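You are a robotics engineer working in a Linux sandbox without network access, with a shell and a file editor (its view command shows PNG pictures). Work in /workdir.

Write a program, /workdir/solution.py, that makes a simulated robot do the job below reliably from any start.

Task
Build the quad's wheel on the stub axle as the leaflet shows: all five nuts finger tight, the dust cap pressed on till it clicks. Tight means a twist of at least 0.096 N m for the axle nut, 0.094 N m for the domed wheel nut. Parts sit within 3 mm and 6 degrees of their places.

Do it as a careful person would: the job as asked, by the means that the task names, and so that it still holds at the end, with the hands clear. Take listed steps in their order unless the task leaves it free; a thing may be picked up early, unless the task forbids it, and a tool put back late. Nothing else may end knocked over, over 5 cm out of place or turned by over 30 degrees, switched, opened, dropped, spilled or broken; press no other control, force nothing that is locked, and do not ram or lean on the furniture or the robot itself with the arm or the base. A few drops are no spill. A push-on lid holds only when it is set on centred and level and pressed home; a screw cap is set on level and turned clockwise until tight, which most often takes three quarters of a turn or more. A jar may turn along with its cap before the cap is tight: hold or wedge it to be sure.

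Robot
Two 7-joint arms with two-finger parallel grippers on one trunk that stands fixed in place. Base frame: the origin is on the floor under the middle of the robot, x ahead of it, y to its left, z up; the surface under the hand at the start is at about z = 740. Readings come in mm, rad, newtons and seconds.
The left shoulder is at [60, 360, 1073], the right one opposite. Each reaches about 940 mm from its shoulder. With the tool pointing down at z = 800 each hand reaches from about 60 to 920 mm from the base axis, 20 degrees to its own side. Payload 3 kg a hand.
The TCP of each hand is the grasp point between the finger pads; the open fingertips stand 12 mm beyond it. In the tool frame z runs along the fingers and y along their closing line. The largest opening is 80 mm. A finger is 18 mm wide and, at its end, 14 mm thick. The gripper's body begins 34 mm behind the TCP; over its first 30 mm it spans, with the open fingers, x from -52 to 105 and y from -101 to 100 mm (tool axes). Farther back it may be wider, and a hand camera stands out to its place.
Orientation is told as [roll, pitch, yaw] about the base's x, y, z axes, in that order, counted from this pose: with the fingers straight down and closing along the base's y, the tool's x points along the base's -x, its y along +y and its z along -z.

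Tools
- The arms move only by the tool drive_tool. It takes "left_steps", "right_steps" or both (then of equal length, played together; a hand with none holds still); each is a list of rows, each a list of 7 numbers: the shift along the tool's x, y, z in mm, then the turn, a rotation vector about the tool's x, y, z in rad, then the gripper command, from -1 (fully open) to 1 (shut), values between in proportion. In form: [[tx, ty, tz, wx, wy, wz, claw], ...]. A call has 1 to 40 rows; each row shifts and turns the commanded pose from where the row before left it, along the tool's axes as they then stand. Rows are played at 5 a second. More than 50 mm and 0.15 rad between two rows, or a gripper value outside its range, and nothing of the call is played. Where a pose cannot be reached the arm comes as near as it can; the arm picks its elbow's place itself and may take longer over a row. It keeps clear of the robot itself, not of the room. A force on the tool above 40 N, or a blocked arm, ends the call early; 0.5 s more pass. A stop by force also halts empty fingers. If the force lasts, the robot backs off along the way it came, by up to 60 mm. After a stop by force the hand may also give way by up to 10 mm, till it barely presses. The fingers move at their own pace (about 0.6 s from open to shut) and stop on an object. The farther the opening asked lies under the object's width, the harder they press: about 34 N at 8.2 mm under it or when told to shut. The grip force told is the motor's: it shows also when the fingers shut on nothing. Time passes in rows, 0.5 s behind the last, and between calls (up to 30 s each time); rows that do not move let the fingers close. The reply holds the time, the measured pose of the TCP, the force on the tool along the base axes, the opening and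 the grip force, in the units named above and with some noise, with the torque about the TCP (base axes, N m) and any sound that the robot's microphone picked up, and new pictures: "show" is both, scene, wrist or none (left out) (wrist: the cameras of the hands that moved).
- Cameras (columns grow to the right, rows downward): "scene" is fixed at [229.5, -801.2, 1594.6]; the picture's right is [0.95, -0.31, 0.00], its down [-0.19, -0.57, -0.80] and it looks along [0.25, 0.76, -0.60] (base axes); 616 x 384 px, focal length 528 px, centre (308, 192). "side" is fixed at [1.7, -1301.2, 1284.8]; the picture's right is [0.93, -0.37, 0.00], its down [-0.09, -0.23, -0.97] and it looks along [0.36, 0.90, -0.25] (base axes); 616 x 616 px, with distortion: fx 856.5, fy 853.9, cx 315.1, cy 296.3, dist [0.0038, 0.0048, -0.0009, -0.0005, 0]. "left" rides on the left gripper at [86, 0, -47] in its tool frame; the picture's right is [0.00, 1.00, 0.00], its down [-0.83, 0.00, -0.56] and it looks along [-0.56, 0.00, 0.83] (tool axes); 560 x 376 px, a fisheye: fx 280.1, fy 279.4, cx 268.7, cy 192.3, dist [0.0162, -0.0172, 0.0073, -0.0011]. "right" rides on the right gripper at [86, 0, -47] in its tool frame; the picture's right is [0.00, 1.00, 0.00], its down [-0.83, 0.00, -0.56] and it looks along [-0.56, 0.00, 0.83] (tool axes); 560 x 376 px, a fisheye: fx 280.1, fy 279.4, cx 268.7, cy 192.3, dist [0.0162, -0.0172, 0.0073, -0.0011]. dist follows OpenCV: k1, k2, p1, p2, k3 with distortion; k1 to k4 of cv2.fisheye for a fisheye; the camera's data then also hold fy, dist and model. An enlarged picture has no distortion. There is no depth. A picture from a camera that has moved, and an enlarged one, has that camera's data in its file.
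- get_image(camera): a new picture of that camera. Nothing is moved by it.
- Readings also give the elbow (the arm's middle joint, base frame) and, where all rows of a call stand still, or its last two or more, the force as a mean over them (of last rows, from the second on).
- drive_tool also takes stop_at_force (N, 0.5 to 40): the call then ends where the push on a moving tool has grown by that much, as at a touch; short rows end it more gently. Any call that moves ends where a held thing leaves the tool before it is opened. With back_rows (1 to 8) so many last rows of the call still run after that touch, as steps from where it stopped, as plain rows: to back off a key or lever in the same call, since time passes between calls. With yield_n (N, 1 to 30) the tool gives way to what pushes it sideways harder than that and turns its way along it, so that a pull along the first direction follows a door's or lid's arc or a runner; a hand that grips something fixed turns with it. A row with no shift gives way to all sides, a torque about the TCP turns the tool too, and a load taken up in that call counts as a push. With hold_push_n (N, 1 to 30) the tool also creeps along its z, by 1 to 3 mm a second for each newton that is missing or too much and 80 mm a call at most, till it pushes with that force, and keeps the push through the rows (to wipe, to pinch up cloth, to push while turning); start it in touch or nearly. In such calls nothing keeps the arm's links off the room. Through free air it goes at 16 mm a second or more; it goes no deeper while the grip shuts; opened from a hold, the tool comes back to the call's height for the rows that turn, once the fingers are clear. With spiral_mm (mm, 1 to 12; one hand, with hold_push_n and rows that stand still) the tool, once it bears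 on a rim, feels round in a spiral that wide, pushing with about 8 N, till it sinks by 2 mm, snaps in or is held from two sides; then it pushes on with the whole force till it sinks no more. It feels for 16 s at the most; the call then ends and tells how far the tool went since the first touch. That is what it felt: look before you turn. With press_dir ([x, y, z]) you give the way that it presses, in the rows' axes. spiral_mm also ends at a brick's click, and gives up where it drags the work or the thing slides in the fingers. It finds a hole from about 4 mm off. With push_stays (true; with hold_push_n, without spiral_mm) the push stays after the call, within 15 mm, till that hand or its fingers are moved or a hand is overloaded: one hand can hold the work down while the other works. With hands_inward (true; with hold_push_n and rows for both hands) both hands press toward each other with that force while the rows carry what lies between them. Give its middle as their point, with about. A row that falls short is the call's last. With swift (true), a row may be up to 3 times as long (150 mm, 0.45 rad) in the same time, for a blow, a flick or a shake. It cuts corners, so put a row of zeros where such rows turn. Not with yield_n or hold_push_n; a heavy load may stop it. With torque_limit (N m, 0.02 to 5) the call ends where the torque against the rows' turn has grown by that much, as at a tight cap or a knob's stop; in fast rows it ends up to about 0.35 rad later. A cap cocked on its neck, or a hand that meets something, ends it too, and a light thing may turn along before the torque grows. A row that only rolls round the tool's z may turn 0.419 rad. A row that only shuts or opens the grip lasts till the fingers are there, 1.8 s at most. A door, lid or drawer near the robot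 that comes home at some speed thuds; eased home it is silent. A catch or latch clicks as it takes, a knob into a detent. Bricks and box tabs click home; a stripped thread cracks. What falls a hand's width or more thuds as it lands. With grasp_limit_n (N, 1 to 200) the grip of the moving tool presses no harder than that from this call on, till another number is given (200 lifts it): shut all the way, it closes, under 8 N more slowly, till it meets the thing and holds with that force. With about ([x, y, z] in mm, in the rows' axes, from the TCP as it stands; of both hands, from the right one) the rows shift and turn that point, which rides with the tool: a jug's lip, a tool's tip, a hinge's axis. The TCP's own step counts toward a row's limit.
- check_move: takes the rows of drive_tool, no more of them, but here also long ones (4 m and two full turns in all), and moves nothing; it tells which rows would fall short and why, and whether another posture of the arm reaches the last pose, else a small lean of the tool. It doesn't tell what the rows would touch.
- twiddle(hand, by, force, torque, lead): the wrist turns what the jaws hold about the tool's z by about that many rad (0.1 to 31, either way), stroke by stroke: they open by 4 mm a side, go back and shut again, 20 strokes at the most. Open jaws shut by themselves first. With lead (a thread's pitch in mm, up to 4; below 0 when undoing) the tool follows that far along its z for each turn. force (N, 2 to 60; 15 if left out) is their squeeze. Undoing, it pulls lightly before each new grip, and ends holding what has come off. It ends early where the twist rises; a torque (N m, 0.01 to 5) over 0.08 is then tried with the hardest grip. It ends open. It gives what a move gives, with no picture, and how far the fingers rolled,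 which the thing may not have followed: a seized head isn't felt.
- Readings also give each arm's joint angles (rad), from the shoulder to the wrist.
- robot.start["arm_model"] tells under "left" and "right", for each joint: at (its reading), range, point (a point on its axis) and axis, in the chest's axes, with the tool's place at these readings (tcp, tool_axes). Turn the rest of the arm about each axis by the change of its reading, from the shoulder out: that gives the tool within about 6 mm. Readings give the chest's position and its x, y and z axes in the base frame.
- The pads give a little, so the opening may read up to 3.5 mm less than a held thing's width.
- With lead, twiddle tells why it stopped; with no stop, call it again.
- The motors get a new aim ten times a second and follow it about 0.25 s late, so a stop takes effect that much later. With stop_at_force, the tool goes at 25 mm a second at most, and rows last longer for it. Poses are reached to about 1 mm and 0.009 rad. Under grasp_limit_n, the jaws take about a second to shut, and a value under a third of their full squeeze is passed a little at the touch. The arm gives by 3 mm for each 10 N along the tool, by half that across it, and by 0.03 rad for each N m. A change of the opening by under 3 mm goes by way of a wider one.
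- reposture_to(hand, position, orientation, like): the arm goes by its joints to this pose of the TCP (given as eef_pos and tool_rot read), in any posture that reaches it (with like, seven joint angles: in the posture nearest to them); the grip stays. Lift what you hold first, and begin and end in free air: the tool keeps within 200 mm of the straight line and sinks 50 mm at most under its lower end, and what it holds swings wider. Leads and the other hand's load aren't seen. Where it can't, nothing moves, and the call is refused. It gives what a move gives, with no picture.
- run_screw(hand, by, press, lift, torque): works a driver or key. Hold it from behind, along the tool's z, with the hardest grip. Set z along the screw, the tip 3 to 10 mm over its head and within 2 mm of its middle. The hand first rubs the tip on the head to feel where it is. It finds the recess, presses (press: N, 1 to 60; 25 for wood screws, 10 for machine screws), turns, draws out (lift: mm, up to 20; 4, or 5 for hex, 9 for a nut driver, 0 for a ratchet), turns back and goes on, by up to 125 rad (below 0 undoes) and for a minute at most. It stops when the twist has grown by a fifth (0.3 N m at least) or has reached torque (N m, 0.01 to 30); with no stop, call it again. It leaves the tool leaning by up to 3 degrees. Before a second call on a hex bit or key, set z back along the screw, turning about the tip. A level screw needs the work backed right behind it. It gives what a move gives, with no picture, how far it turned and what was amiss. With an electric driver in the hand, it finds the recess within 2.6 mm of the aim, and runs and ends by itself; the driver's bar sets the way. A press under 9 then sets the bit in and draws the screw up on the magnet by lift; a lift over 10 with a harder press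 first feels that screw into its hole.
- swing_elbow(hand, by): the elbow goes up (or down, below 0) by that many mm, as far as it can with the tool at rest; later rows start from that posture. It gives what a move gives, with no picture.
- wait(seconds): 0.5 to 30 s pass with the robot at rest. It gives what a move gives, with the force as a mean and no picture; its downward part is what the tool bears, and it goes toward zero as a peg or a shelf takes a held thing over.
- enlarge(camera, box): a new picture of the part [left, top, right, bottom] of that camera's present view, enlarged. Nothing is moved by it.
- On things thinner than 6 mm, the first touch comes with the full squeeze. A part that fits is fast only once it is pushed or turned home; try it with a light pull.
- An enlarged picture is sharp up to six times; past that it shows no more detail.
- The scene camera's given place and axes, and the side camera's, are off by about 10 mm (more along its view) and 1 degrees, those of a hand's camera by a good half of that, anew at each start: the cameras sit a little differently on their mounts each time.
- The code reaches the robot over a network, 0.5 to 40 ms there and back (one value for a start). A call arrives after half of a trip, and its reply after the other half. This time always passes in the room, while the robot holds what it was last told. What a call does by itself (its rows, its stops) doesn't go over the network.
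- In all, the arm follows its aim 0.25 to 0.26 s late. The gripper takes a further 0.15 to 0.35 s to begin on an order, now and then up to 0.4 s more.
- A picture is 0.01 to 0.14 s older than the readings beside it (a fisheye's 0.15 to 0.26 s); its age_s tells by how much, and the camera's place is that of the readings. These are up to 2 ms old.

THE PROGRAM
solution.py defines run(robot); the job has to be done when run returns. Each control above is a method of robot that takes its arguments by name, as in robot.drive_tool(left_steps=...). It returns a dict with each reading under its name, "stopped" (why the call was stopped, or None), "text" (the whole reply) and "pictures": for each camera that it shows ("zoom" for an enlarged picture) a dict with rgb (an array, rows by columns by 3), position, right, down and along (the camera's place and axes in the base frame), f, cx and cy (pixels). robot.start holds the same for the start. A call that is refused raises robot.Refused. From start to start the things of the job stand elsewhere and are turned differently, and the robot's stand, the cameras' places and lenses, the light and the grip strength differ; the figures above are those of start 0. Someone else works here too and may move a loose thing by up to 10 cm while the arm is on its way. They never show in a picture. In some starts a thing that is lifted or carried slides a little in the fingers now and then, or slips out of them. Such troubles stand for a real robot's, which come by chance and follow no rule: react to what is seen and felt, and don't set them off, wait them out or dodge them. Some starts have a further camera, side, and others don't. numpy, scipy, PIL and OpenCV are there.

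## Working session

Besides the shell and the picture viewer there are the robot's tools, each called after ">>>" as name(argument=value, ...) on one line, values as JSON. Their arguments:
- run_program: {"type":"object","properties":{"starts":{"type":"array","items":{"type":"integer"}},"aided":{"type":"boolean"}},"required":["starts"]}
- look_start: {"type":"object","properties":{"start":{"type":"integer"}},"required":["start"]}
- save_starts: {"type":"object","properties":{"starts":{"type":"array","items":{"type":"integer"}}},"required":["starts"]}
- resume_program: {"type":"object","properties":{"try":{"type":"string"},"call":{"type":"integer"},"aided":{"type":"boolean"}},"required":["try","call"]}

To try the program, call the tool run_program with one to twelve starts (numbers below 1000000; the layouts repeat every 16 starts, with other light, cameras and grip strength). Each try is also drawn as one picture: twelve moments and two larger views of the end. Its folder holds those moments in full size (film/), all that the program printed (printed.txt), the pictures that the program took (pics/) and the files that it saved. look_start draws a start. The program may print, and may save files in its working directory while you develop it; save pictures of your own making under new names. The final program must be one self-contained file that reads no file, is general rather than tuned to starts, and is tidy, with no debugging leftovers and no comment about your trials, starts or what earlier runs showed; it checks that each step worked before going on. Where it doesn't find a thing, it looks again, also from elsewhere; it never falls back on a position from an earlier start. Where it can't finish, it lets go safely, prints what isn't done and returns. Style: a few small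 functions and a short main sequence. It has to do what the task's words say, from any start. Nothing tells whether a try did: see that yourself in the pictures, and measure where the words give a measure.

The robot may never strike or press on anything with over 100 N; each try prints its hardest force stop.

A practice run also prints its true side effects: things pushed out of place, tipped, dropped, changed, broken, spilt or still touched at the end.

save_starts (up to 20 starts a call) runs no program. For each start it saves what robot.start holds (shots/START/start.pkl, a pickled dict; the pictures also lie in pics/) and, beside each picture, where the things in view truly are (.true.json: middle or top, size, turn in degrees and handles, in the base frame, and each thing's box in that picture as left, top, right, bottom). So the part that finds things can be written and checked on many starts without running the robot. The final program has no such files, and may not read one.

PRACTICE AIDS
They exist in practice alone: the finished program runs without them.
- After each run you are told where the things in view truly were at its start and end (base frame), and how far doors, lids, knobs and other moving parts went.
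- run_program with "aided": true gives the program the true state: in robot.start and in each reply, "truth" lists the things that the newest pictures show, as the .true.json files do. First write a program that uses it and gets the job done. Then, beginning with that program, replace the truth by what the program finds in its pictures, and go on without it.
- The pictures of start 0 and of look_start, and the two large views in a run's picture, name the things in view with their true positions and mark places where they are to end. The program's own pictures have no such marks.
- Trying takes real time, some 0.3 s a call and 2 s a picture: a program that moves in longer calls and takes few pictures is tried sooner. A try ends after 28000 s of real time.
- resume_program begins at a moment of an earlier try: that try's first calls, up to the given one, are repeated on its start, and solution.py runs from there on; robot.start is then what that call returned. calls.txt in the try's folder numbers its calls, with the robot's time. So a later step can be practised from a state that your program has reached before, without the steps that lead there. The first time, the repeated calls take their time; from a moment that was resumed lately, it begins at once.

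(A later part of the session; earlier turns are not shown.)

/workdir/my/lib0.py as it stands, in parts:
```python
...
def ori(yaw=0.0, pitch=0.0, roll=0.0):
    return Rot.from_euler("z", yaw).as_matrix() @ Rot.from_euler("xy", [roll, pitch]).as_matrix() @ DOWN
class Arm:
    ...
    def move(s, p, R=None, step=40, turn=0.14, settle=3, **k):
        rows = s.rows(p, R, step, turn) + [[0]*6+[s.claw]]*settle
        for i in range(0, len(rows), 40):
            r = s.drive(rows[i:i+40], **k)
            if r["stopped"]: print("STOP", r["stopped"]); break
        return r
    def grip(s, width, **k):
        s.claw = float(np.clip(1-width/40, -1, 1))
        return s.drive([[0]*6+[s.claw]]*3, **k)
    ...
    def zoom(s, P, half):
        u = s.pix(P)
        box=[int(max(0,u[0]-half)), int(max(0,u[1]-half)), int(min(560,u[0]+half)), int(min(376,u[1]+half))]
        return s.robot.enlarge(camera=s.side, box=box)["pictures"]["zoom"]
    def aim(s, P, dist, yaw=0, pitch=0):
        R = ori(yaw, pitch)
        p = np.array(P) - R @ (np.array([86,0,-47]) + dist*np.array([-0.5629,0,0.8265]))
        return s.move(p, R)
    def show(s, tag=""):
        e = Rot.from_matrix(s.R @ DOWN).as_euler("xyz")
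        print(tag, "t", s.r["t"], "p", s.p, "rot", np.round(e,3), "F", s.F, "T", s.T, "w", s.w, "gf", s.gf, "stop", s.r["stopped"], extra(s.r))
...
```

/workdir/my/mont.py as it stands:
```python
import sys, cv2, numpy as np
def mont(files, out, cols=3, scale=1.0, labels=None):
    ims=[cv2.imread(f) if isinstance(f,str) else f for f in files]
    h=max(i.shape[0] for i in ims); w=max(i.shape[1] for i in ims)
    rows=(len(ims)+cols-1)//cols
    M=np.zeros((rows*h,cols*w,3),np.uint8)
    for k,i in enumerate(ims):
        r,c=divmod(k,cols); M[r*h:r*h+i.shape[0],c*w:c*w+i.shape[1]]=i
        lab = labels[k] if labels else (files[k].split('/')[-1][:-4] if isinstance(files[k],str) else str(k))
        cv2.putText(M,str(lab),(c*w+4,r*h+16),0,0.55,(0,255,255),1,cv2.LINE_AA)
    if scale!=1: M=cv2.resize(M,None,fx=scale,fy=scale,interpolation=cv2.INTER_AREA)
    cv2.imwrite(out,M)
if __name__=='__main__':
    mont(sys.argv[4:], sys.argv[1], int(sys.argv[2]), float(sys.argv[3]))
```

View /workdir/my/m1.png

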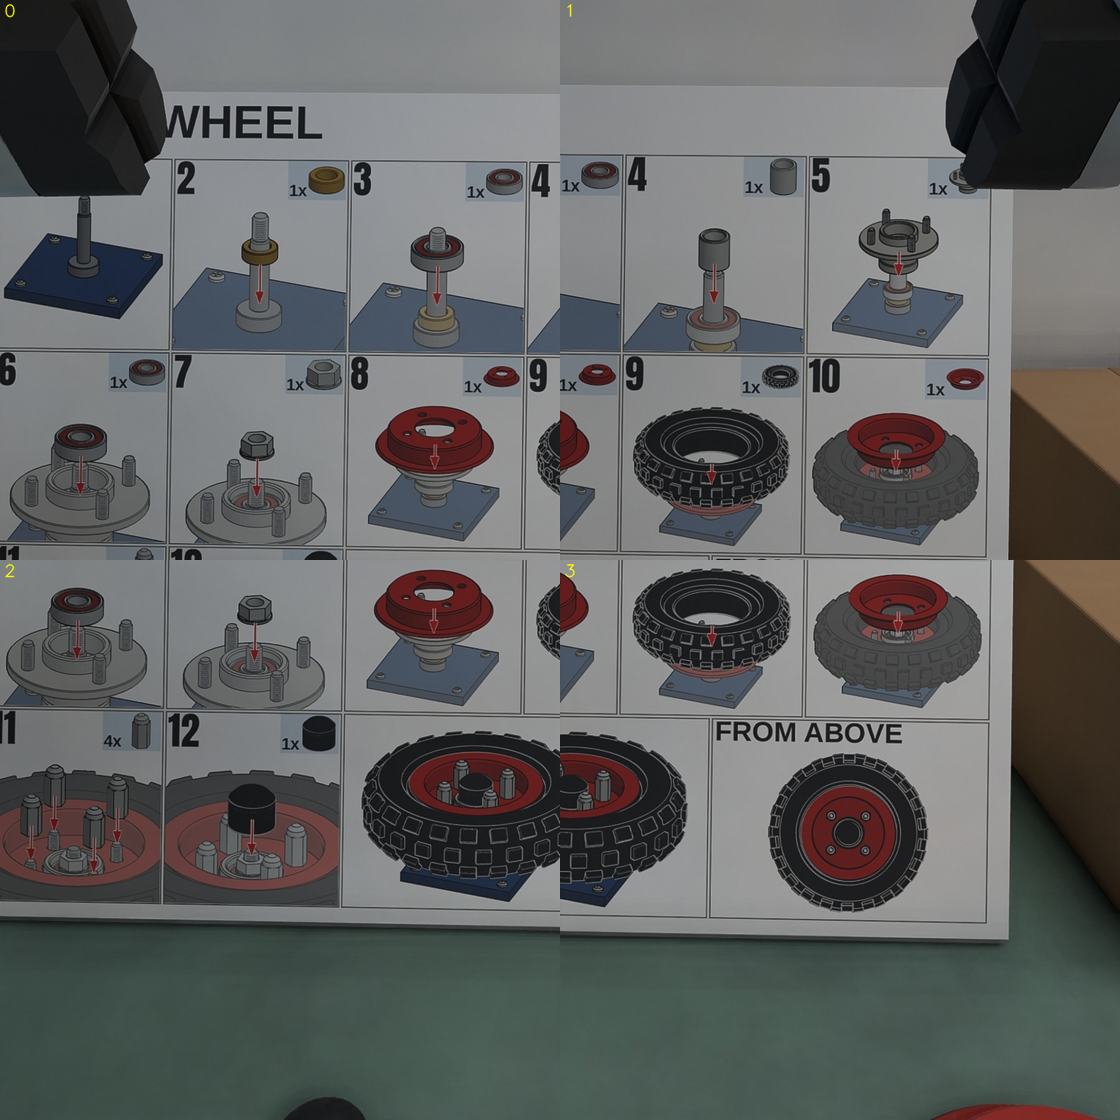

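View /workdir/my/m2.png

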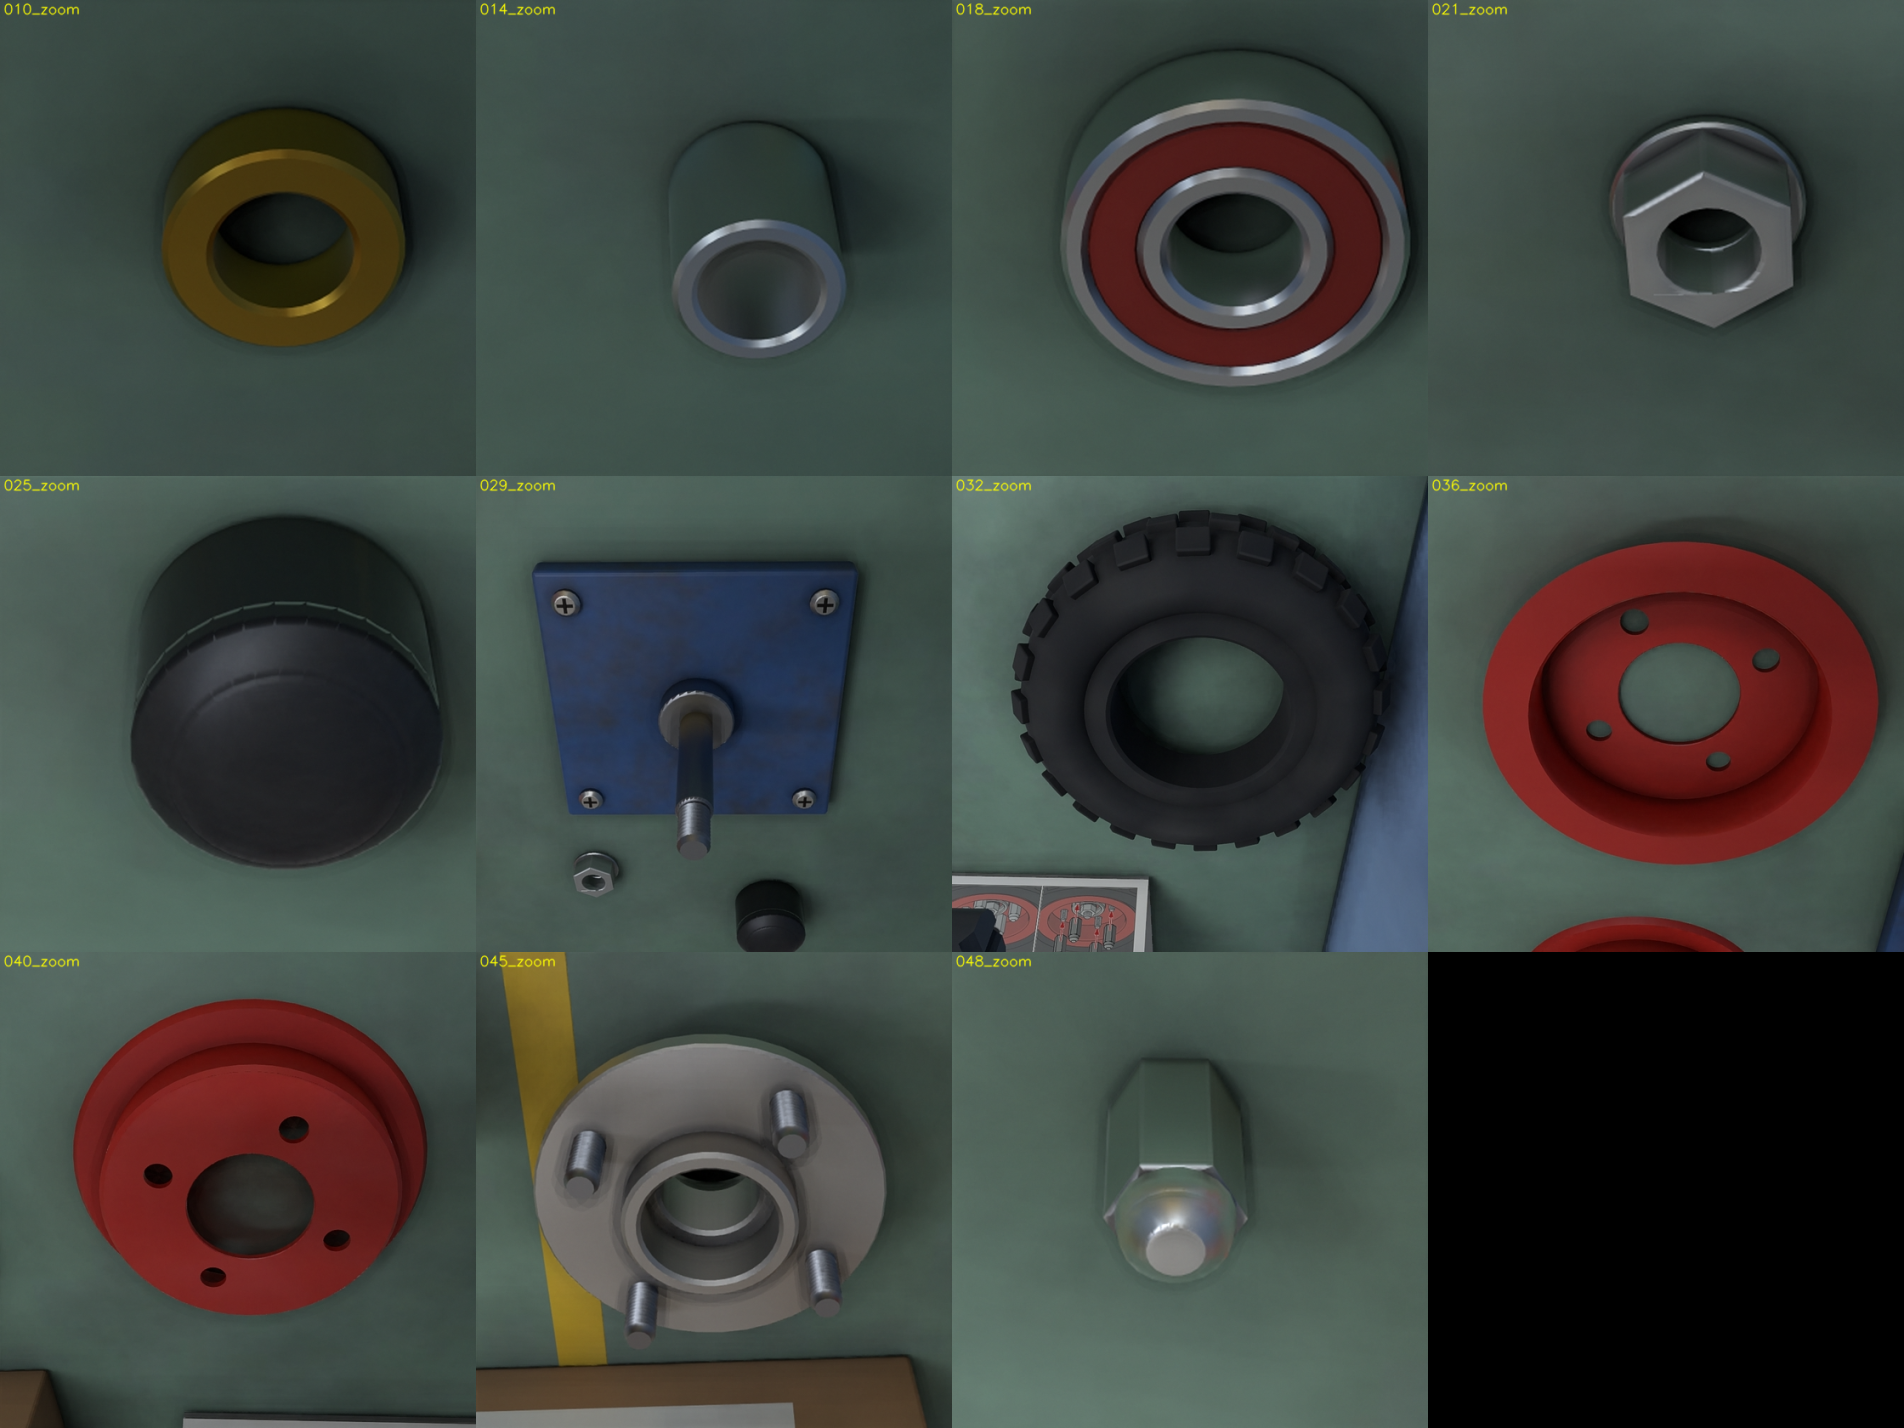

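```bash
cd /workdir; cat > my/t2.py <<'EOF'
def run(robot):
    L = Arm(robot, "left"); Rr = Arm(robot, "right")
    data=[]
    def snap(tag, A, P, h):
        z=A.zoom(P,h); data.append((tag, A.p.copy(), A.R.copy(), z, A.q.copy()))
    Rr.move([500,-300,1050], ori())
    P=[620,255,770]
    for yaw,pitch,d in ((0,0,230),(0.9,0,230),(1.5,0.3,230),(0,0.55,230),(-0.9,0,230),(-1.8,0.0,230),(-2.6,0.3,240),(-1.2,-0.35,260),(0,-0.4,260)):
        L.aim(P,d,yaw,pitch); L.show(); snap("plate",L,P,95)
    L.move([550,255,1000], ori())
    for tag,P,d,h in (("collar",[431,367,744],170,30),("bearing",[528,333,745],170,35),("anut",[734,197,745],190,30),("cap",[758,278,753],190,35),("dish",[534,95,751],230,95),("disc",[722,75,751],230,95),("tyre",[678,509,780],300,115),("tube",[490,541,750],220,30),("dnut",[612,-50,754],190,30)):
        for yaw,pitch in ((0,0.0),(0.8,-0.3)):
            if tag in("tube","tyre") : yaw=1.2 if yaw==0 else 1.0
            L.move([L.p[0],L.p[1],950]); L.aim(P,d,yaw,pitch); L.show(tag); snap(tag,L,P,h)
    L.move([500,400,1050], ori())
    for tag,P,d,h in (("hub",[741,-82,766],230,70),):
        for yaw,pitch in ((0,0.0),(0,-0.5),(0,0.5)):
            L.aim(P,d+30,-0.7,pitch); L.show(tag); snap(tag,L,P,h)
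    pickle.dump(data, open("data.pkl","wb"))
    # the left hand seen by the right camera
    L.move([600,200,1000], ori())
    Rr.move([500,-130,1000], ori(1.57,-0.9)); Rr.show()
    for yaw,w in ((0,80),(1.57,80),(1.57,20),(1.57,0),(0.9,60)):
        L.move([600,200,1000], ori(yaw)); L.grip(w); L.show()
        z=Rr.zoom([600,200,1080],130); data.append(("hand",L.p.copy(),L.R.copy(),z,L.w))
        z=Rr.zoom([600,200,1010],47); data.append(("hand",L.p.copy(),L.R.copy(),z,L.w))
    pickle.dump(data, open("data.pkl","wb"))
EOF
cat my/lib0.py my/t2.py > solution.py
```

```text
(no output)
```

>>> run_program(starts=[0])

```text
start 0: the program ran to its end; ended at 141 s after 103 calls; force stops 0; side effects: none; picture: runs/004_start0/film.png
truly, at the start (base frame, mm): brass collar middle [431.0, 367.0, 744.0], turned 159.0 degrees; distance tube middle [490.0, 541.0, 750.0], turned -158.0 degrees; wheel bearing middle [492.0, 210.0, 745.0], turned -63.0 degrees; wheel bearing middle [528.0, 333.0, 745.0], turned 34.0 degrees; wheel hub middle [741.0, -82.0, 766.0], turned 13.0 degrees; red rim half middle [722.0, 75.0, 751.0], turned -69.0 degrees; red rim half middle [534.0, 95.0, 751.0], turned 162.0 degrees; knobbly tyre middle [678.0, 509.0, 769.0], turned -23.0 degrees; axle nut middle [734.0, 197.0, 745.0], turned -86.0 degrees; domed wheel nut middle [454.0, -18.0, 754.0], turned -3.0 degrees; domed wheel nut middle [519.0, -107.0, 754.0], turned 13.0 degrees; domed wheel nut middle [449.0, -57.0, 754.0], turned -112.0 degrees; domed wheel nut middle [612.0, -50.0, 754.0], turned 119.0 degrees; black dust cap middle [758.0, 278.0, 753.0], turned -7.0 degrees; copper-wound armature middle [698.0, -187.0, 809.0], turned -90.0 degrees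; brass brush holder middle [521.0, -162.0, 747.0], turned 5.0 degrees
truly, at the end (base frame, mm): brass collar middle [431.0, 367.0, 744.0], turned 159.0 degrees; distance tube middle [490.0, 541.0, 750.0], turned -158.0 degrees; wheel bearing middle [492.0, 210.0, 745.0], turned -63.0 degrees; wheel bearing middle [528.0, 333.0, 745.0], turned 34.0 degrees; wheel hub middle [741.0, -82.0, 766.0], turned 13.0 degrees; red rim half middle [722.0, 75.0, 751.0], turned -69.0 degrees; red rim half middle [534.0, 95.0, 751.0], turned 162.0 degrees; knobbly tyre middle [678.0, 509.0, 769.0], turned -23.0 degrees; axle nut middle [734.0, 197.0, 745.0], turned -86.0 degrees; domed wheel nut middle [454.0, -18.0, 754.0], turned -3.0 degrees; domed wheel nut middle [519.0, -107.0, 754.0], turned 13.0 degrees; domed wheel nut middle [449.0, -57.0, 754.0], turned -112.0 degrees; domed wheel nut middle [612.0, -50.0, 754.0], turned 119.0 degrees; black dust cap middle [758.0, 278.0, 753.0], turned -7.0 degrees; brass brush holder middle [521.0, -162.0, 747.0], turned 5.0 degrees; brass brush holder middle [461.0, -162.0, 747.0], turned -10.0 degrees
69.0 p [494.   92.8 892.7] rot [-0.     0.001  0.002] F [ 0.3 -0.7 -0.3] T [ 0.01 -0.01  0.03] w 79.7 gf 0.2 stop None 
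dish t 73.0 p [474.2  36.8 875.9] rot [ 0.005 -0.306  0.798] F [-0.1  0.5  0.1] T [ 0.03 -0.01 -0.01] w 79.7 gf 0.0 stop None 
disc t 77.1 p [682.3  76.2 896.2] rot [-0.003 -0.004  0.   ] F [0.1 0.2 0.5] T [ 0.01 -0.01  0.02] w 79.7 gf 0.0 stop None 
disc t 81.1 p [664.5  15.2 872.9] rot [ 0.    -0.298  0.799] F [-0.1  0.2  0.5] T [-0.02  0.02  0.02] w 79.7 gf 0.1 stop None 
tyre t 85.9 p [648.4 429.5 976.2] rot [0.005 0.002 1.201] F [-1.1 -0.8 -0.7] T [0.   0.01 0.  ] w 79.7 gf 0.0 stop None 
tyre t 88.9 p [603.3 394.4 948.6] rot [ 0.    -0.298  1.002] F [-0.1  0.3  0. ] T [-0.01 -0.04  0.  ] w 79.7 gf 0.0 stop None 
tube t 92.4 p [476.5 503.6 884.4] rot [-0.003 -0.005  1.193] F [-0.4  0.   0.1] T [-0.02  0.01  0.02] w 79.7 gf 0.0 stop None 
tube t 95.6 p [450.6 477.4 868. ] rot [ 0.003 -0.3    1.002] F [ 0.7 -0.5 -0.8] T [0.01 0.   0.02] w 79.7 gf 0.0 stop None 
dnut t 101.2 p [592.2 -52.7 866. ] rot [-0.005  0.     0.005] F [-1.   0.  -0.5] T [-0.02  0.02  0.03] w 79.7 gf 0.0 stop None 
dnut t 105.4 p [575.2 -87.1 853.3] rot [-0.002 -0.3    0.796] F [ 0.2  0.  -0.4] T [-0.02  0.03  0.04] w 79.7 gf 0.0 stop None 
hub t 113.0 p [693.9 -42.8 930. ] rot [-0.002  0.002 -0.698] F [ 0.3  0.5 -0.2] T [-0.02 -0.02  0.01] w 79.7 gf 0.0 stop None 
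hub t 114.9 p [640.9   2.2 884.9] rot [ 0.005 -0.501 -0.701] F [ 0.2 -0.4 -0.1] T [ 0.01 -0.06  0.01] w 79.7 gf 0.1 stop None 
hub t 117.1 p [714.6 -58.9 924.4] rot [ 0.     0.122 -0.705] F [-0.8 -1.3 -0.2] T [ 0.   -0.04  0.  ] w 79.7 gf 0.1 stop None left hand out of reach, approached as far as the arm can: row 6 (row 6: the arm is stretched; short by 21.0 mm and 0.122 rad)
 t 123.8 p [ 504.1 -127.9 1003.6] rot [-0.007 -0.899  1.576] F [-0.2 -0.1  0.5] T [0.01 0.02 0.01] w 80.0 gf 0.0 stop None 
 t 126.2 p [ 600.2  199.9 1000. ] rot [0.    0.    0.002] F [0.5 0.2 0.6] T [ 0.    0.   -0.01] w 79.7 gf 0.1 stop None 
 t 130.9 p [601.6 200.9 998. ] rot [-0.    -0.004  1.564] F [-0.4 -0.2  0.1] T [-0.03  0.01  0.02] w 79.7 gf 0.1 stop None 
 t 134.1 p [599.3 200.4 999. ] rot [0.002 0.003 1.572] F [-0.5 -0.4 -0.1] T [ 0.03 -0.05  0.  ] w 19.5 gf 0.0 stop None 
 t 136.9 p [ 600.2  200.1 1000.2] rot [-0.002 -0.005  1.572] F [-0.3 -0.1  0.4] T [ 0.03 -0.01  0.01] w 0.0 gf 26.4 stop None 
 t 140.6 p [ 600.6  199.9 1000.9] rot [-0.     0.003  0.897] F [0.  0.  0.4] T [ 0.01 -0.01  0.  ] w 60.3 gf 0.1 stop None
```

```bash
cd /workdir; ls runs/004_start0; python3 - <<'EOF'
import pickle, numpy as np, sys, cv2
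sys.path.insert(0,'my')
from mont import mont
from scipy.spatial.transform import Rotation as Rot
np.set_printoptions(precision=2,suppress=True)
D=pickle.load(open('runs/004_start0/data.pkl','rb'))
for tag,p,R,z,q in D:
    if tag=='hand': continue
    M=np.array([z['right'],z['down'],z['along']]).T
    N=np.array([[0,1,0],[-0.8265,0,-0.5629],[-0.5629,0,0.8265]]).T
    print(tag, R.T@(z['position']-p), z['position']-p-R@[86,0,-47], 1000*Rot.from_matrix((R@N).T@M).as_rotvec(), z['f'], z['age_s'])
H=[d[3]['rgb'][...,::-1].copy() for d in D if d[0]=='hand']
mont(H[:8]+H[9:],'my/m1.png',3,1)
EOF
```

```text
calls.txt
data.pkl
film
film.png
pics
printed.txt
solution.py
plate [ 86.   -0.6 -47.5] [ 0.  -0.6  0.5] [-0.22 -0.85 -1.17] 760.6 0.242
plate [ 86.59  -0.65 -47.5 ] [ 0.14 -0.86  0.5 ] [ 0.99 -1.55 -1.23] 761.1 0.256
plate [ 86.56   0.34 -47.09] [-0.37 -0.48  0.25] [ 1.9  -1.17 -1.23] 760.6 0.247
plate [ 86.02  -0.7  -47.32] [ 0.15 -0.7   0.28] [-1.12 -2.   -0.1 ] 760.6 0.226
plate [ 85.44  -0.81 -47.35] [-0.29 -0.94  0.34] [ 0.02  0.12 -0.67] 761.1 0.25
plate [ 85.1    0.04 -47.37] [-0.16 -0.89  0.37] [0.05 1.33 0.15] 761.1 0.241
plate [ 85.22   0.34 -47.75] [-0.65 -0.78  0.49] [0.98 2.   0.46] 760.2 0.255
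plate [ 85.29  -0.38 -47.19] [-0.14 -0.7   0.42] [ 0.63 -0.74  0.51] 761.1 0.257
plate [ 86.24  -0.86 -47.22] [-0.31 -0.86  0.11] [-0.14 -0.83 -1.96] 760.6 0.236
collar [ 86.14  -0.7  -47.24] [-0.14 -0.7   0.24] [ 0.38 -1.28 -1.32] 2089.1 0.255
collar [ 86.53  -0.42 -47.39] [-0.14 -0.74  0.21] [ 0.57 -1.18 -1.23] 2089.1 0.255
bearing [ 86.21  -0.46 -47.44] [-0.21 -0.46  0.44] [ 1.02 -1.77 -1.39] 2089.1 0.242
bearing [ 86.37  -0.48 -47.76] [-0.06 -0.75  0.62] [ 0.99  0.18 -0.58] 2089.1 0.252
anut [ 85.89  -0.72 -47.06] [ 0.11 -0.72  0.06] [-0.98 -0.79 -0.54] 2089.1 0.238
anut [ 86.61  -0.35 -47.32] [-0.22 -0.73  0.12] [ 1.02 -1.26 -1.15] 2089.1 0.238
cap [ 85.9   -0.82 -47.07] [ 0.09 -0.83  0.07] [ 0.56 -0.56  0.22] 2089.1 0.239
cap [ 86.36  -0.39 -47.45] [-0.05 -0.61  0.33] [ 1.96 -0.78 -1.55] 2089.1 0.239
dish [ 86.25  -0.73 -47.11] [-0.25 -0.73  0.11] [ 0.22 -1.54 -0.56] 760.2 0.225
dish [ 86.42  -0.31 -47.86] [-0.23 -0.69  0.69] [ 1.99 -1.23 -1.22] 759.2 0.236
disc [ 86.21  -0.84 -47.44] [-0.21 -0.84  0.44] [ 0.7  -0.54 -1.45] 759.2 0.257
disc [ 86.66  -0.52 -47.85] [-0.24 -0.99  0.62] [ 1.4  -1.07 -1.31] 761.6 0.234
tyre [ 86.49   0.1  -47.13] [-0.27 -0.42  0.13] [ 0.81 -1.54 -0.38] 603.4 0.252
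tyre [ 86.52  -0.31 -47.5 ] [-0.09 -0.71  0.32] [ 0.67 -1.76 -1.49] 603.4 0.242
tube [ 86.63  -0.3  -47.13] [ 0.04 -0.7   0.13] [ 1.58  0.02 -1.63] 2089.1 0.254
tube [ 86.62   0.   -47.41] [-0.39 -0.6   0.21] [ 2.02 -0.84 -1.34] 2089.1 0.233
dnut [ 86.    -0.91 -47.2 ] [ 0.  -0.9  0.2] [-0.28 -0.62 -1.11] 2089.1 0.253
dnut [ 86.6   -0.48 -47.41] [-0.14 -0.83  0.21] [ 0.8  -1.74 -0.56] 2089.1 0.24
hub [ 85.28  -0.94 -47.23] [-0.05 -1.18  0.23] [-1.63 -0.56  0.64] 1072.3 0.232
hub [ 85.5   -0.73 -47.05] [-0.15 -0.83  0.28] [-0.69 -0.6   0.1 ] 1071.3 0.224
hub [ 85.57  -0.79 -47.44] [-0.14 -0.91  0.38] [ 0.31 -0.69  0.68] 1072.3 0.246
```

View /workdir/my/m1.png

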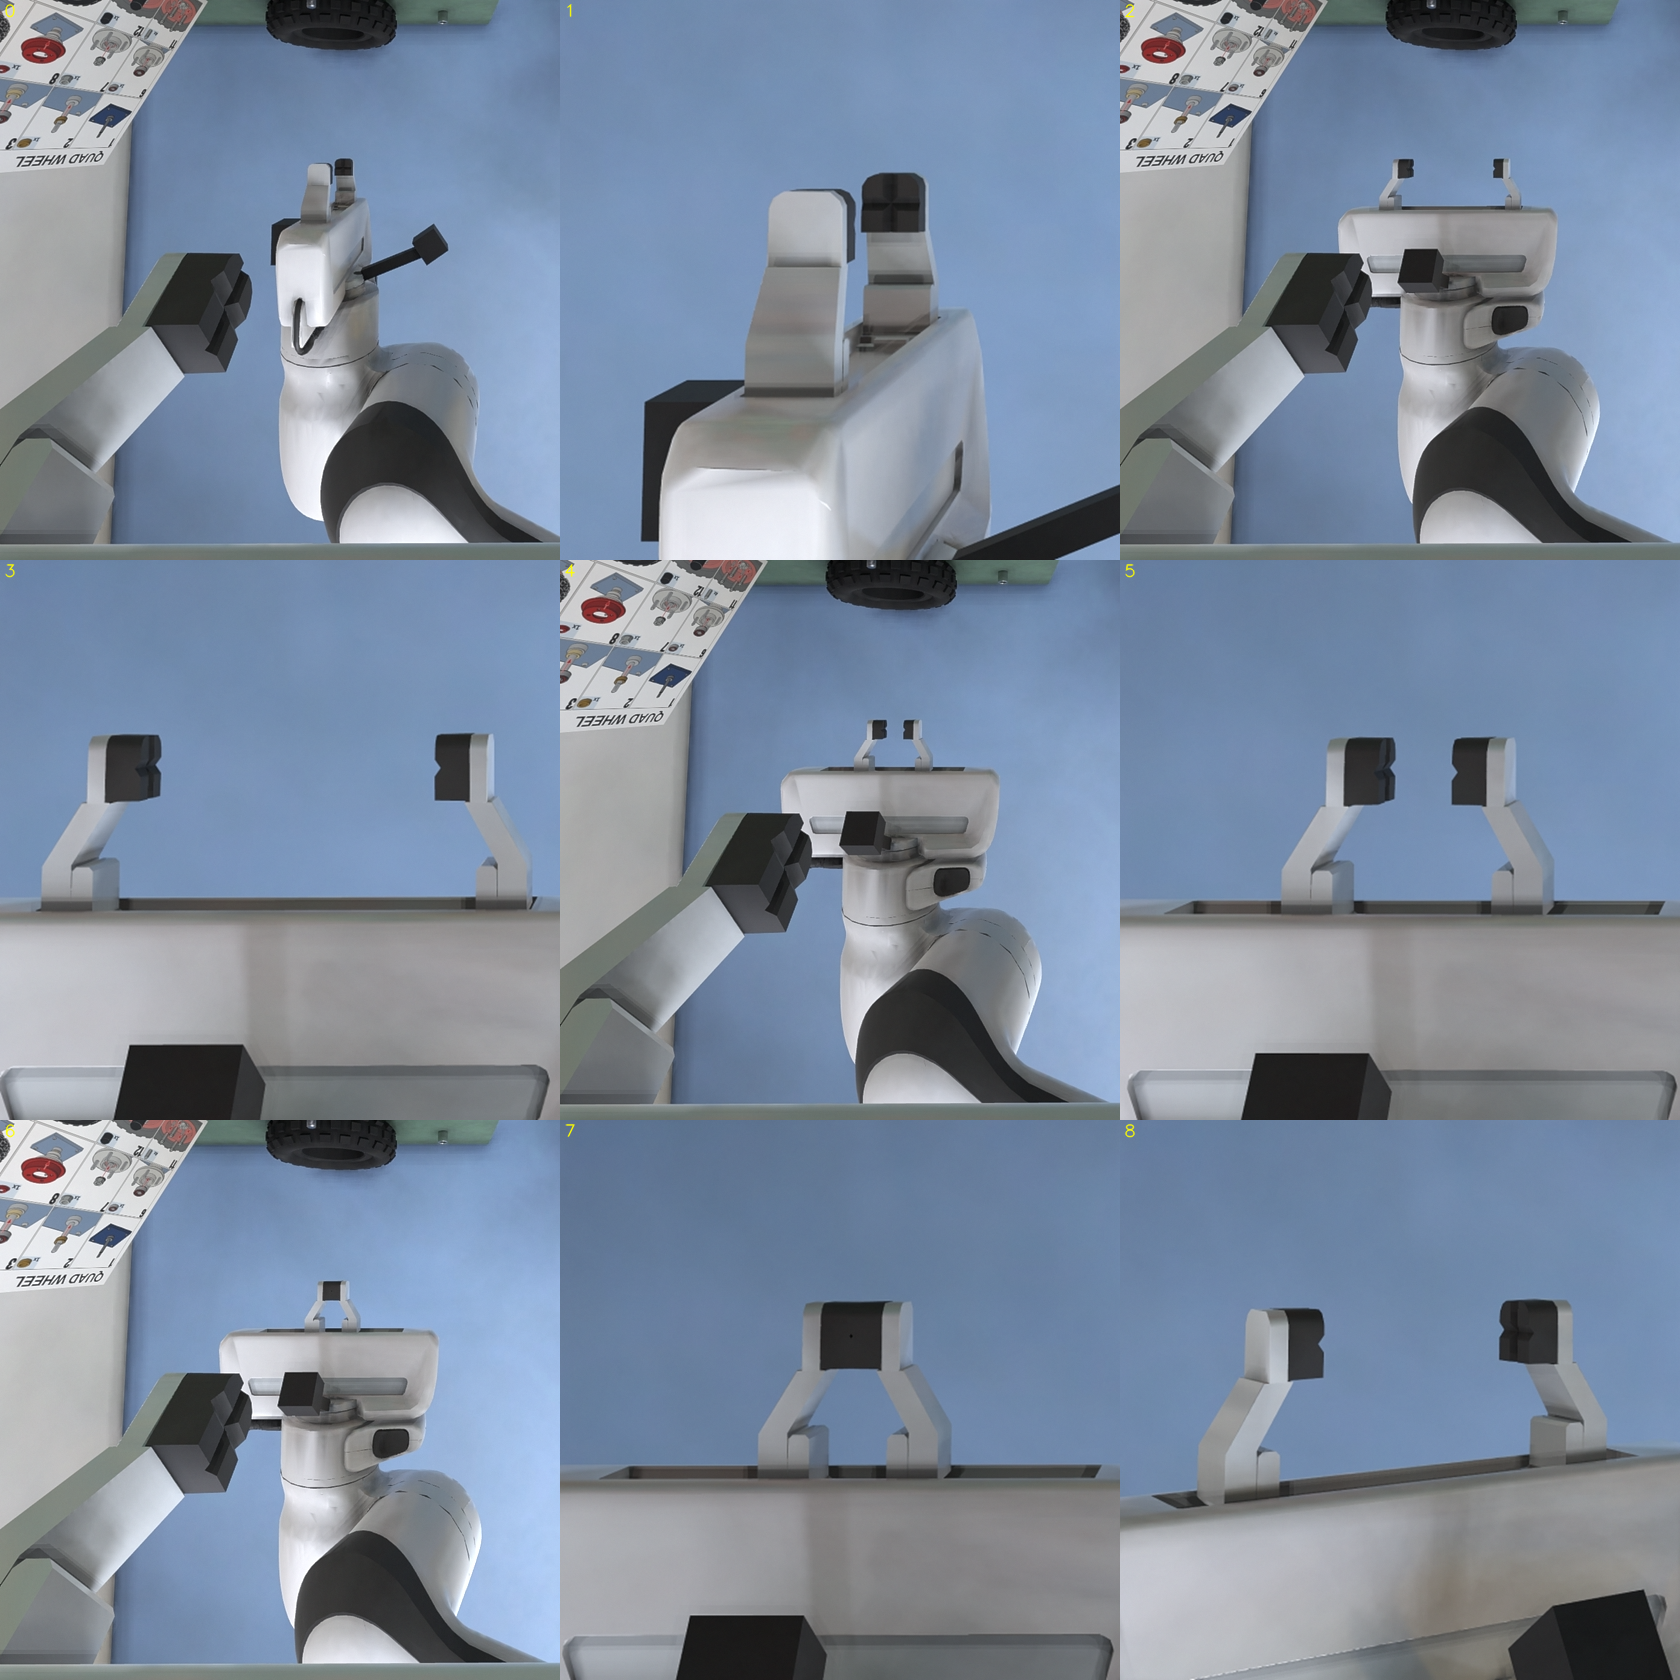

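```bash
cd /workdir; cat > my/vis0.py <<'EOF'
import numpy as np, cv2, pickle
from scipy.spatial.transform import Rotation as Rot
from scipy.optimize import least_squares
from scipy import ndimage as ndi
MOUNT=np.array([86,0,-47.]); N=np.array([[0,1,0],[-0.8265,0,-0.5629],[-0.5629,0,0.8265]]).T
class View:
    def __init__(s, z, p=None, R=None):
        s.rgb=z['rgb']; s.f=z['f']; s.c=np.array([z['cx'],z['cy']])
        s.C=np.array(z['position']); s.M=Rot.from_matrix(np.array([z['right'],z['down'],z['along']]).T).as_matrix()
        if p is not None: s.C=p+R@MOUNT; s.M=R@N
        s.img=cv2.GaussianBlur(np.log(s.rgb.astype(np.float32)+25),(0,0),0.8); s.cal=np.zeros(6)
    def pose(s,cal=None):
        cal=s.cal if cal is None else cal
        return s.C+s.M@cal[:3], s.M@Rot.from_rotvec(cal[3:]/1000).as_matrix()
    def proj(s,P,cal=None):
        C,M=s.pose(cal); v=(P-C)@M
        return s.c+s.f*v[...,:2]/v[...,2:]
    def back(s,u,z):
        C,M=s.pose(); d=M@np.array([*((np.array(u)-s.c)/s.f),1]); return C+d*(z-C[2])/d[2]
    def ortho(s,xy,z,half,res):
        g=np.arange(-half,half+1e-6,res); X,Y=np.meshgrid(xy[0]+g,xy[1]+g,indexing='ij')
        u=s.proj(np.stack([X,Y,np.full_like(X,z)],-1)).astype(np.float32)
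        return cv2.remap(s.rgb,u[...,0],u[...,1],cv2.INTER_LINEAR)
    def edges(s,P,T,reach):
        u=s.proj(P); t=s.proj(P+0.1*T)-u; n=np.stack([t[:,1],-t[:,0]],1); n/=np.linalg.norm(n,axis=1)[:,None]
        k=np.arange(-reach-1,reach+1.01,0.5); g=(u[:,None]+k[None,:,None]*n[:,None]).astype(np.float32)
        prof=cv2.remap(s.img,g[...,0],g[...,1],cv2.INTER_LINEAR,borderMode=cv2.BORDER_REPLICATE)
        d=np.linalg.norm(prof[:,2:]-prof[:,:-2],axis=2); k=k[1:-1]
        i=np.argmax(d[:,1:-1],1)+1; r=np.arange(len(u)); a,b,c=d[r,i-1],d[r,i],d[r,i+1]
        off=k[i]+0.25*np.clip((a-c)/(a-2*b+c-1e-9),-2,2)
        ok=(b>=a)&(b>=c)&(b>0.03)&(u>2).all(1)&(u<np.array(s.rgb.shape[1::-1])-3).all(1)
        return u+off[:,None]*n, n, ok, b
def circle(x,y,z,r,n=48,a0=0,a1=2*np.pi):
    a=np.linspace(a0,a1,n,endpoint=False)
    return np.stack([x+r*np.cos(a),y+r*np.sin(a),np.full(n,z)],1), np.stack([-np.sin(a),np.cos(a),0*a],1)
def line(A,B,n=20):
    A=np.array(A,float);B=np.array(B,float);t=np.linspace(0.1,0.9,n)[:,None]
    return A+t*(B-A), np.tile((B-A)/np.linalg.norm(B-A),(n,1))
def cat(L): return np.vstack([l[0] for l in L]), np.vstack([l[1] for l in L])
def fit(views, model, x0, cal=None, reaches=(8,5,3,2,2)):
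    x=np.array(x0,float); n=len(x)
    if cal is not None: x=np.r_[x,cal]
    for reach in reaches:
        if cal is not None:
            for v in views: v.cal=x[n:]
        E=[v.edges(*model(x[:n],v),reach) for v in views]
        def res(y): return np.concatenate([((v.proj(model(y[:n],v)[0], y[n:] if cal is not None else None)-e[0])*e[1]).sum(1)[e[2]] for v,e in zip(views,E)]+[1e-3*(y-x)])
        s=least_squares(res,x,loss='cauchy',f_scale=reach/5,x_scale=1.0); x=s.x
    if cal is not None:
        for v in views: v.cal=x[n:]
    r=res(x); return x, np.median(abs(r)), len(r)
def draw(v,P,scale=1,gain=1.5):
    im=cv2.resize(np.clip(v.rgb[...,::-1]*gain,0,255).astype(np.uint8),None,fx=scale,fy=scale)
    for u in v.proj(P): cv2.circle(im,tuple(np.round(((u+0.5)*scale-0.5)*8).astype(int).tolist()),8,(0,255,255),-1,cv2.LINE_AA,3)
    return im
EOF
python3 - <<'EOF'
import sys; sys.path.insert(0,'my')
from vis0 import *; from mont import mont
D=pickle.load(open('runs/004_start0/data.pkl','rb'))
V=[View(d[3]) for d in D if d[0]=='plate']
mont([v.ortho([620,255],748,80,0.4)[...,::-1] for v in V[:6]]+[cv2.resize(v.rgb[...,::-1],(400,400)) for v in (V[3],V[7],V[8])],'my/m1.png',3)
EOF
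```

```text
(no output)
```

View /workdir/my/m1.png

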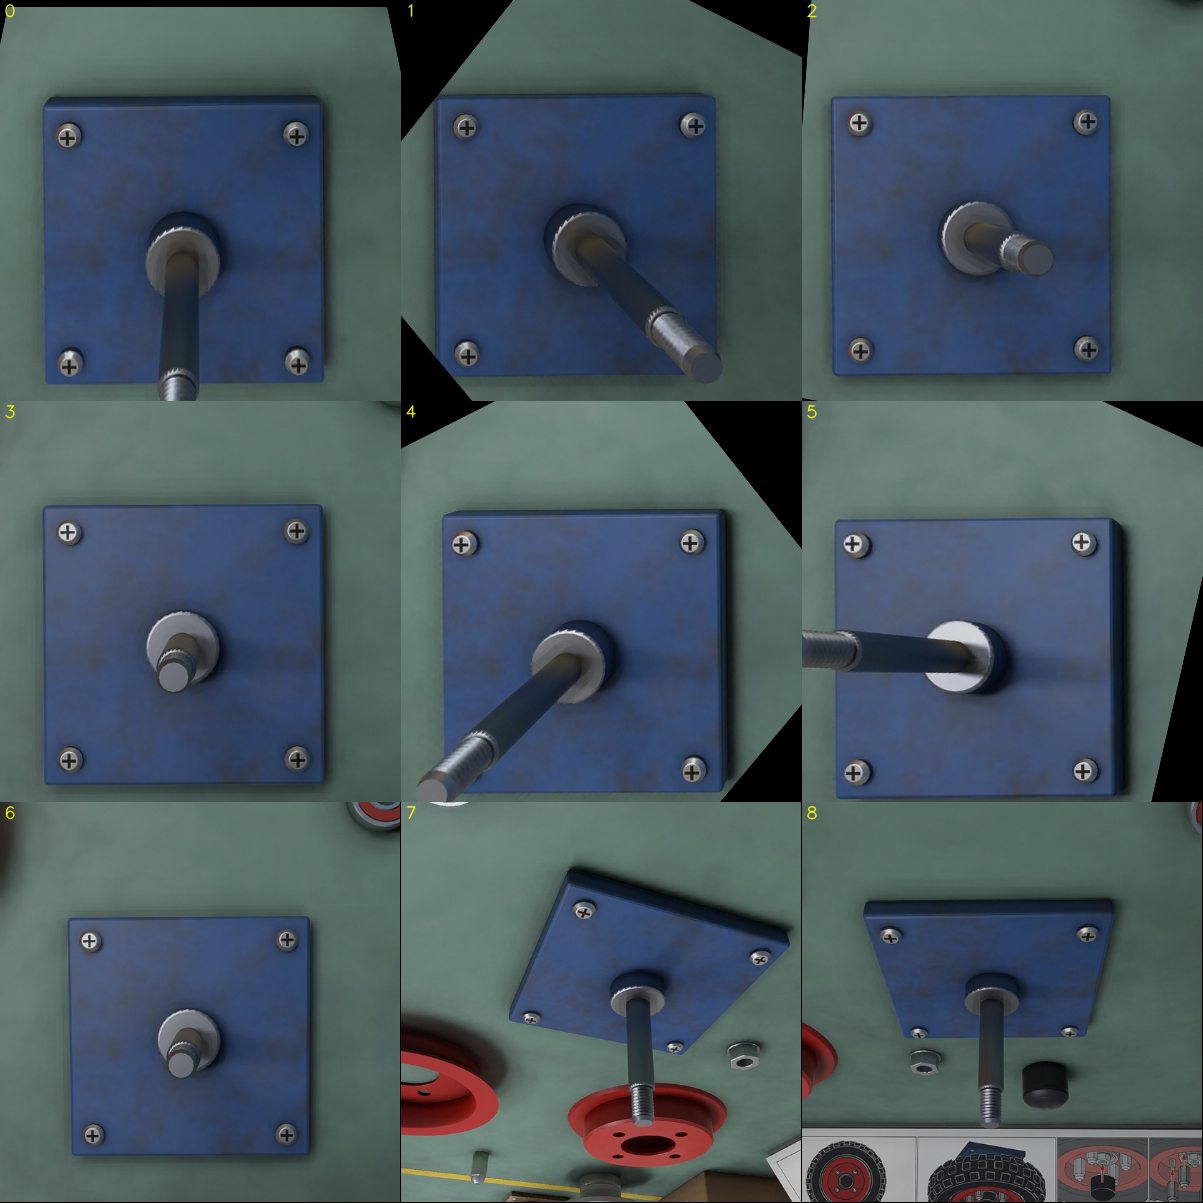

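```bash
cd /workdir; cat > my/cal0.py <<'EOF'
import sys; sys.path.insert(0,'my')
from vis0 import *; from mont import mont
np.set_printoptions(precision=2,suppress=True,linewidth=150)
def cross(v,P,half=12,res=0.2):
    o=v.ortho(P[:2],P[2],half,res).astype(np.float32).sum(2)
    g=np.arange(-3,3.01,res); X,Y=np.meshgrid(g,g,indexing='ij')
    t=1-(((abs(X)<0.5)&(abs(Y)<2.6))|((abs(Y)<0.5)&(abs(X)<2.6))).astype(np.float32)
    t=cv2.GaussianBlur(t,(0,0),1.2)
    s=cv2.matchTemplate(o,t,cv2.TM_CCOEFF_NORMED); i,j=np.unravel_index(s[1:-1,1:-1].argmax(),(s.shape[0]-2,s.shape[1]-2)); i+=1;j+=1
    sub=lambda a,b,c:0.5*(a-c)/(a-2*b+c)
    d=np.array([i+sub(*s[i-1:i+2,j]),j+sub(*s[i,j-1:j+2])])*res-half+3
    return v.proj(np.array([P[0]+d[0],P[1]+d[1],P[2]])), s[i,j]
def calib(V,c0):
    S=np.array([[c0[0]+a,c0[1]+b,751] for a in(-45,45) for b in(-45,45)],float); cal=np.zeros(6)
    for it in range(2):
        O=[(k,j,*cross(v,S[j],12 if it==0 else 5)) for k,v in enumerate(V) for j in range(4)]
        O=[o for o in O if o[3]>0.55]
        def res(x): return np.concatenate([V[k].proj(x[6:].reshape(4,3)[j],x[:6])-u for k,j,u,_ in O])
        s=least_squares(res,np.r_[cal,S.ravel()],loss='cauchy',f_scale=0.7); cal=s.x[:6]; S=s.x[6:].reshape(4,3)
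        for v in V: v.cal=cal
    return cal,S,res(s.x),O
if __name__=='__main__':
  D=pickle.load(open('runs/004_start0/data.pkl','rb'))
  for mode in (0,1):
    V=[View(d[3],*( (d[1],d[2]) if mode else ())) for d in D if d[0]=='plate']
    cal,S,r,O=calib(V,(639,250)); print(cal,N@cal[:3]); print(S,S.mean(0)); print('rms',r.std(),len(r), np.round([o[3] for o in O],2))
    for sub in ([0,2,3,5],[1,3,4,6],[0,1,2,3,4]):
        W=[View(d[3],*( (d[1],d[2]) if mode else ())) for d in [D[i] for i in sub]]
        c,S2,r,O=calib(W,(639,250)); print(sub,c,S2.mean(0),r.std())
    c=S.mean(0)
    for nm,z,r in (('tip',c[2]+75,4.2),):
        best=[]
        for z in np.arange(815,835,2.):
            x,m,n=fit(V,lambda x,v:circle(*x,n=32),[c[0],c[1],z,r],reaches=(4,3,2,2)); best.append((m,n,x))
        for b in sorted(best,key=lambda b:b[0])[:3]: print(nm,b)
    print('boss',fit(V,lambda x,v:circle(*x,n=32),[c[0],c[1],759,13.5],reaches=(5,3,2,2)))
EOF
python3 my/cal0.py
```

```text
[-2.24  0.48  6.17 -2.02 -7.45  5.38] [-3.87 -2.24  4.83]
[[594.04 200.28 753.26]
 [594.11 287.83 753.24]
 [681.6  200.18 753.25]
 [681.61 287.79 753.32]] [637.84 244.02 753.27]
rms 0.44306275502010184 68 [0.86 0.85 0.91 0.89 0.85 0.85 0.87 0.82 0.87 0.85 0.84 0.77 0.85 0.86 0.86 0.86 0.84 0.91 0.84 0.8  0.88 0.82 0.81 0.83 0.8  0.88 0.83 0.87 0.88
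 0.9  0.92 0.89 0.89 0.9 ]
[0, 2, 3, 5] [ -1.25   0.6   10.39  -2.24 -12.26  16.95] [637.48 243.89 753.87] 0.351924546076175
[1, 3, 4, 6] [-2.01  0.37  1.86 -1.92 -8.49 12.91] [638.04 243.72 752.62] 0.1808600430788396
[0, 1, 2, 3, 4] [ -1.5    1.51   6.71   1.16 -11.51  14.41] [637.91 243.75 753.52] 0.34184540034957134
tip (np.float64(0.24464580725031884), 95, array([636.6 , 244.66, 831.4 ,   3.78]))
tip (np.float64(0.2582313947807138), 76, array([637.13, 244.5 , 828.24,   3.85]))
tip (np.float64(0.33412029275868455), 103, array([637.72, 244.35, 824.66,   3.9 ]))
boss (array([637.98, 244.03, 759.22,  13.77]), np.float64(0.47191484328338384), 238)
[-2.61  1.6  -1.44  0.31 -6.25  1.68] [-0.51 -2.61 -2.09]
[[593.45 199.68 753.42]
 [593.2  289.72 753.5 ]
 [683.58 199.81 753.12]
 [683.37 289.91 753.24]] [638.4  244.78 753.32]
rms 0.460790029842773 68 [0.88 0.86 0.92 0.9  0.85 0.86 0.88 0.86 0.88 0.87 0.85 0.8  0.86 0.87 0.87 0.87 0.85 0.91 0.85 0.83 0.88 0.85 0.85 0.84 0.84 0.89 0.84 0.87 0.88
 0.91 0.92 0.9  0.9  0.91]
[0, 2, 3, 5] [ -1.79   1.04 -25.37  -2.28 -10.64  13.57] [640.22 243.5  751.76] 0.2580074512995049
[1, 3, 4, 6] [-3.49  0.74 -5.28 -2.25 -3.51  7.92] [638.53 244.55 752.61] 0.23643489536682658
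[0, 1, 2, 3, 4] [ -3.16   1.81 -12.41   0.75  -5.51   9.96] [639.36 244.05 752.31] 0.33083622182083705
tip (np.float64(0.2299714996258312), 84, array([638.02, 245.2 , 830.32,   3.96]))
tip (np.float64(0.3345304707640191), 99, array([637.49, 245.35, 833.56,   3.89]))
tip (np.float64(0.4372149070582749), 286, array([638.44, 244.8 , 825.91,   4.04]))
boss (array([638.54, 244.8 , 759.46,  14.15]), np.float64(0.44165535299787684), 240)
```

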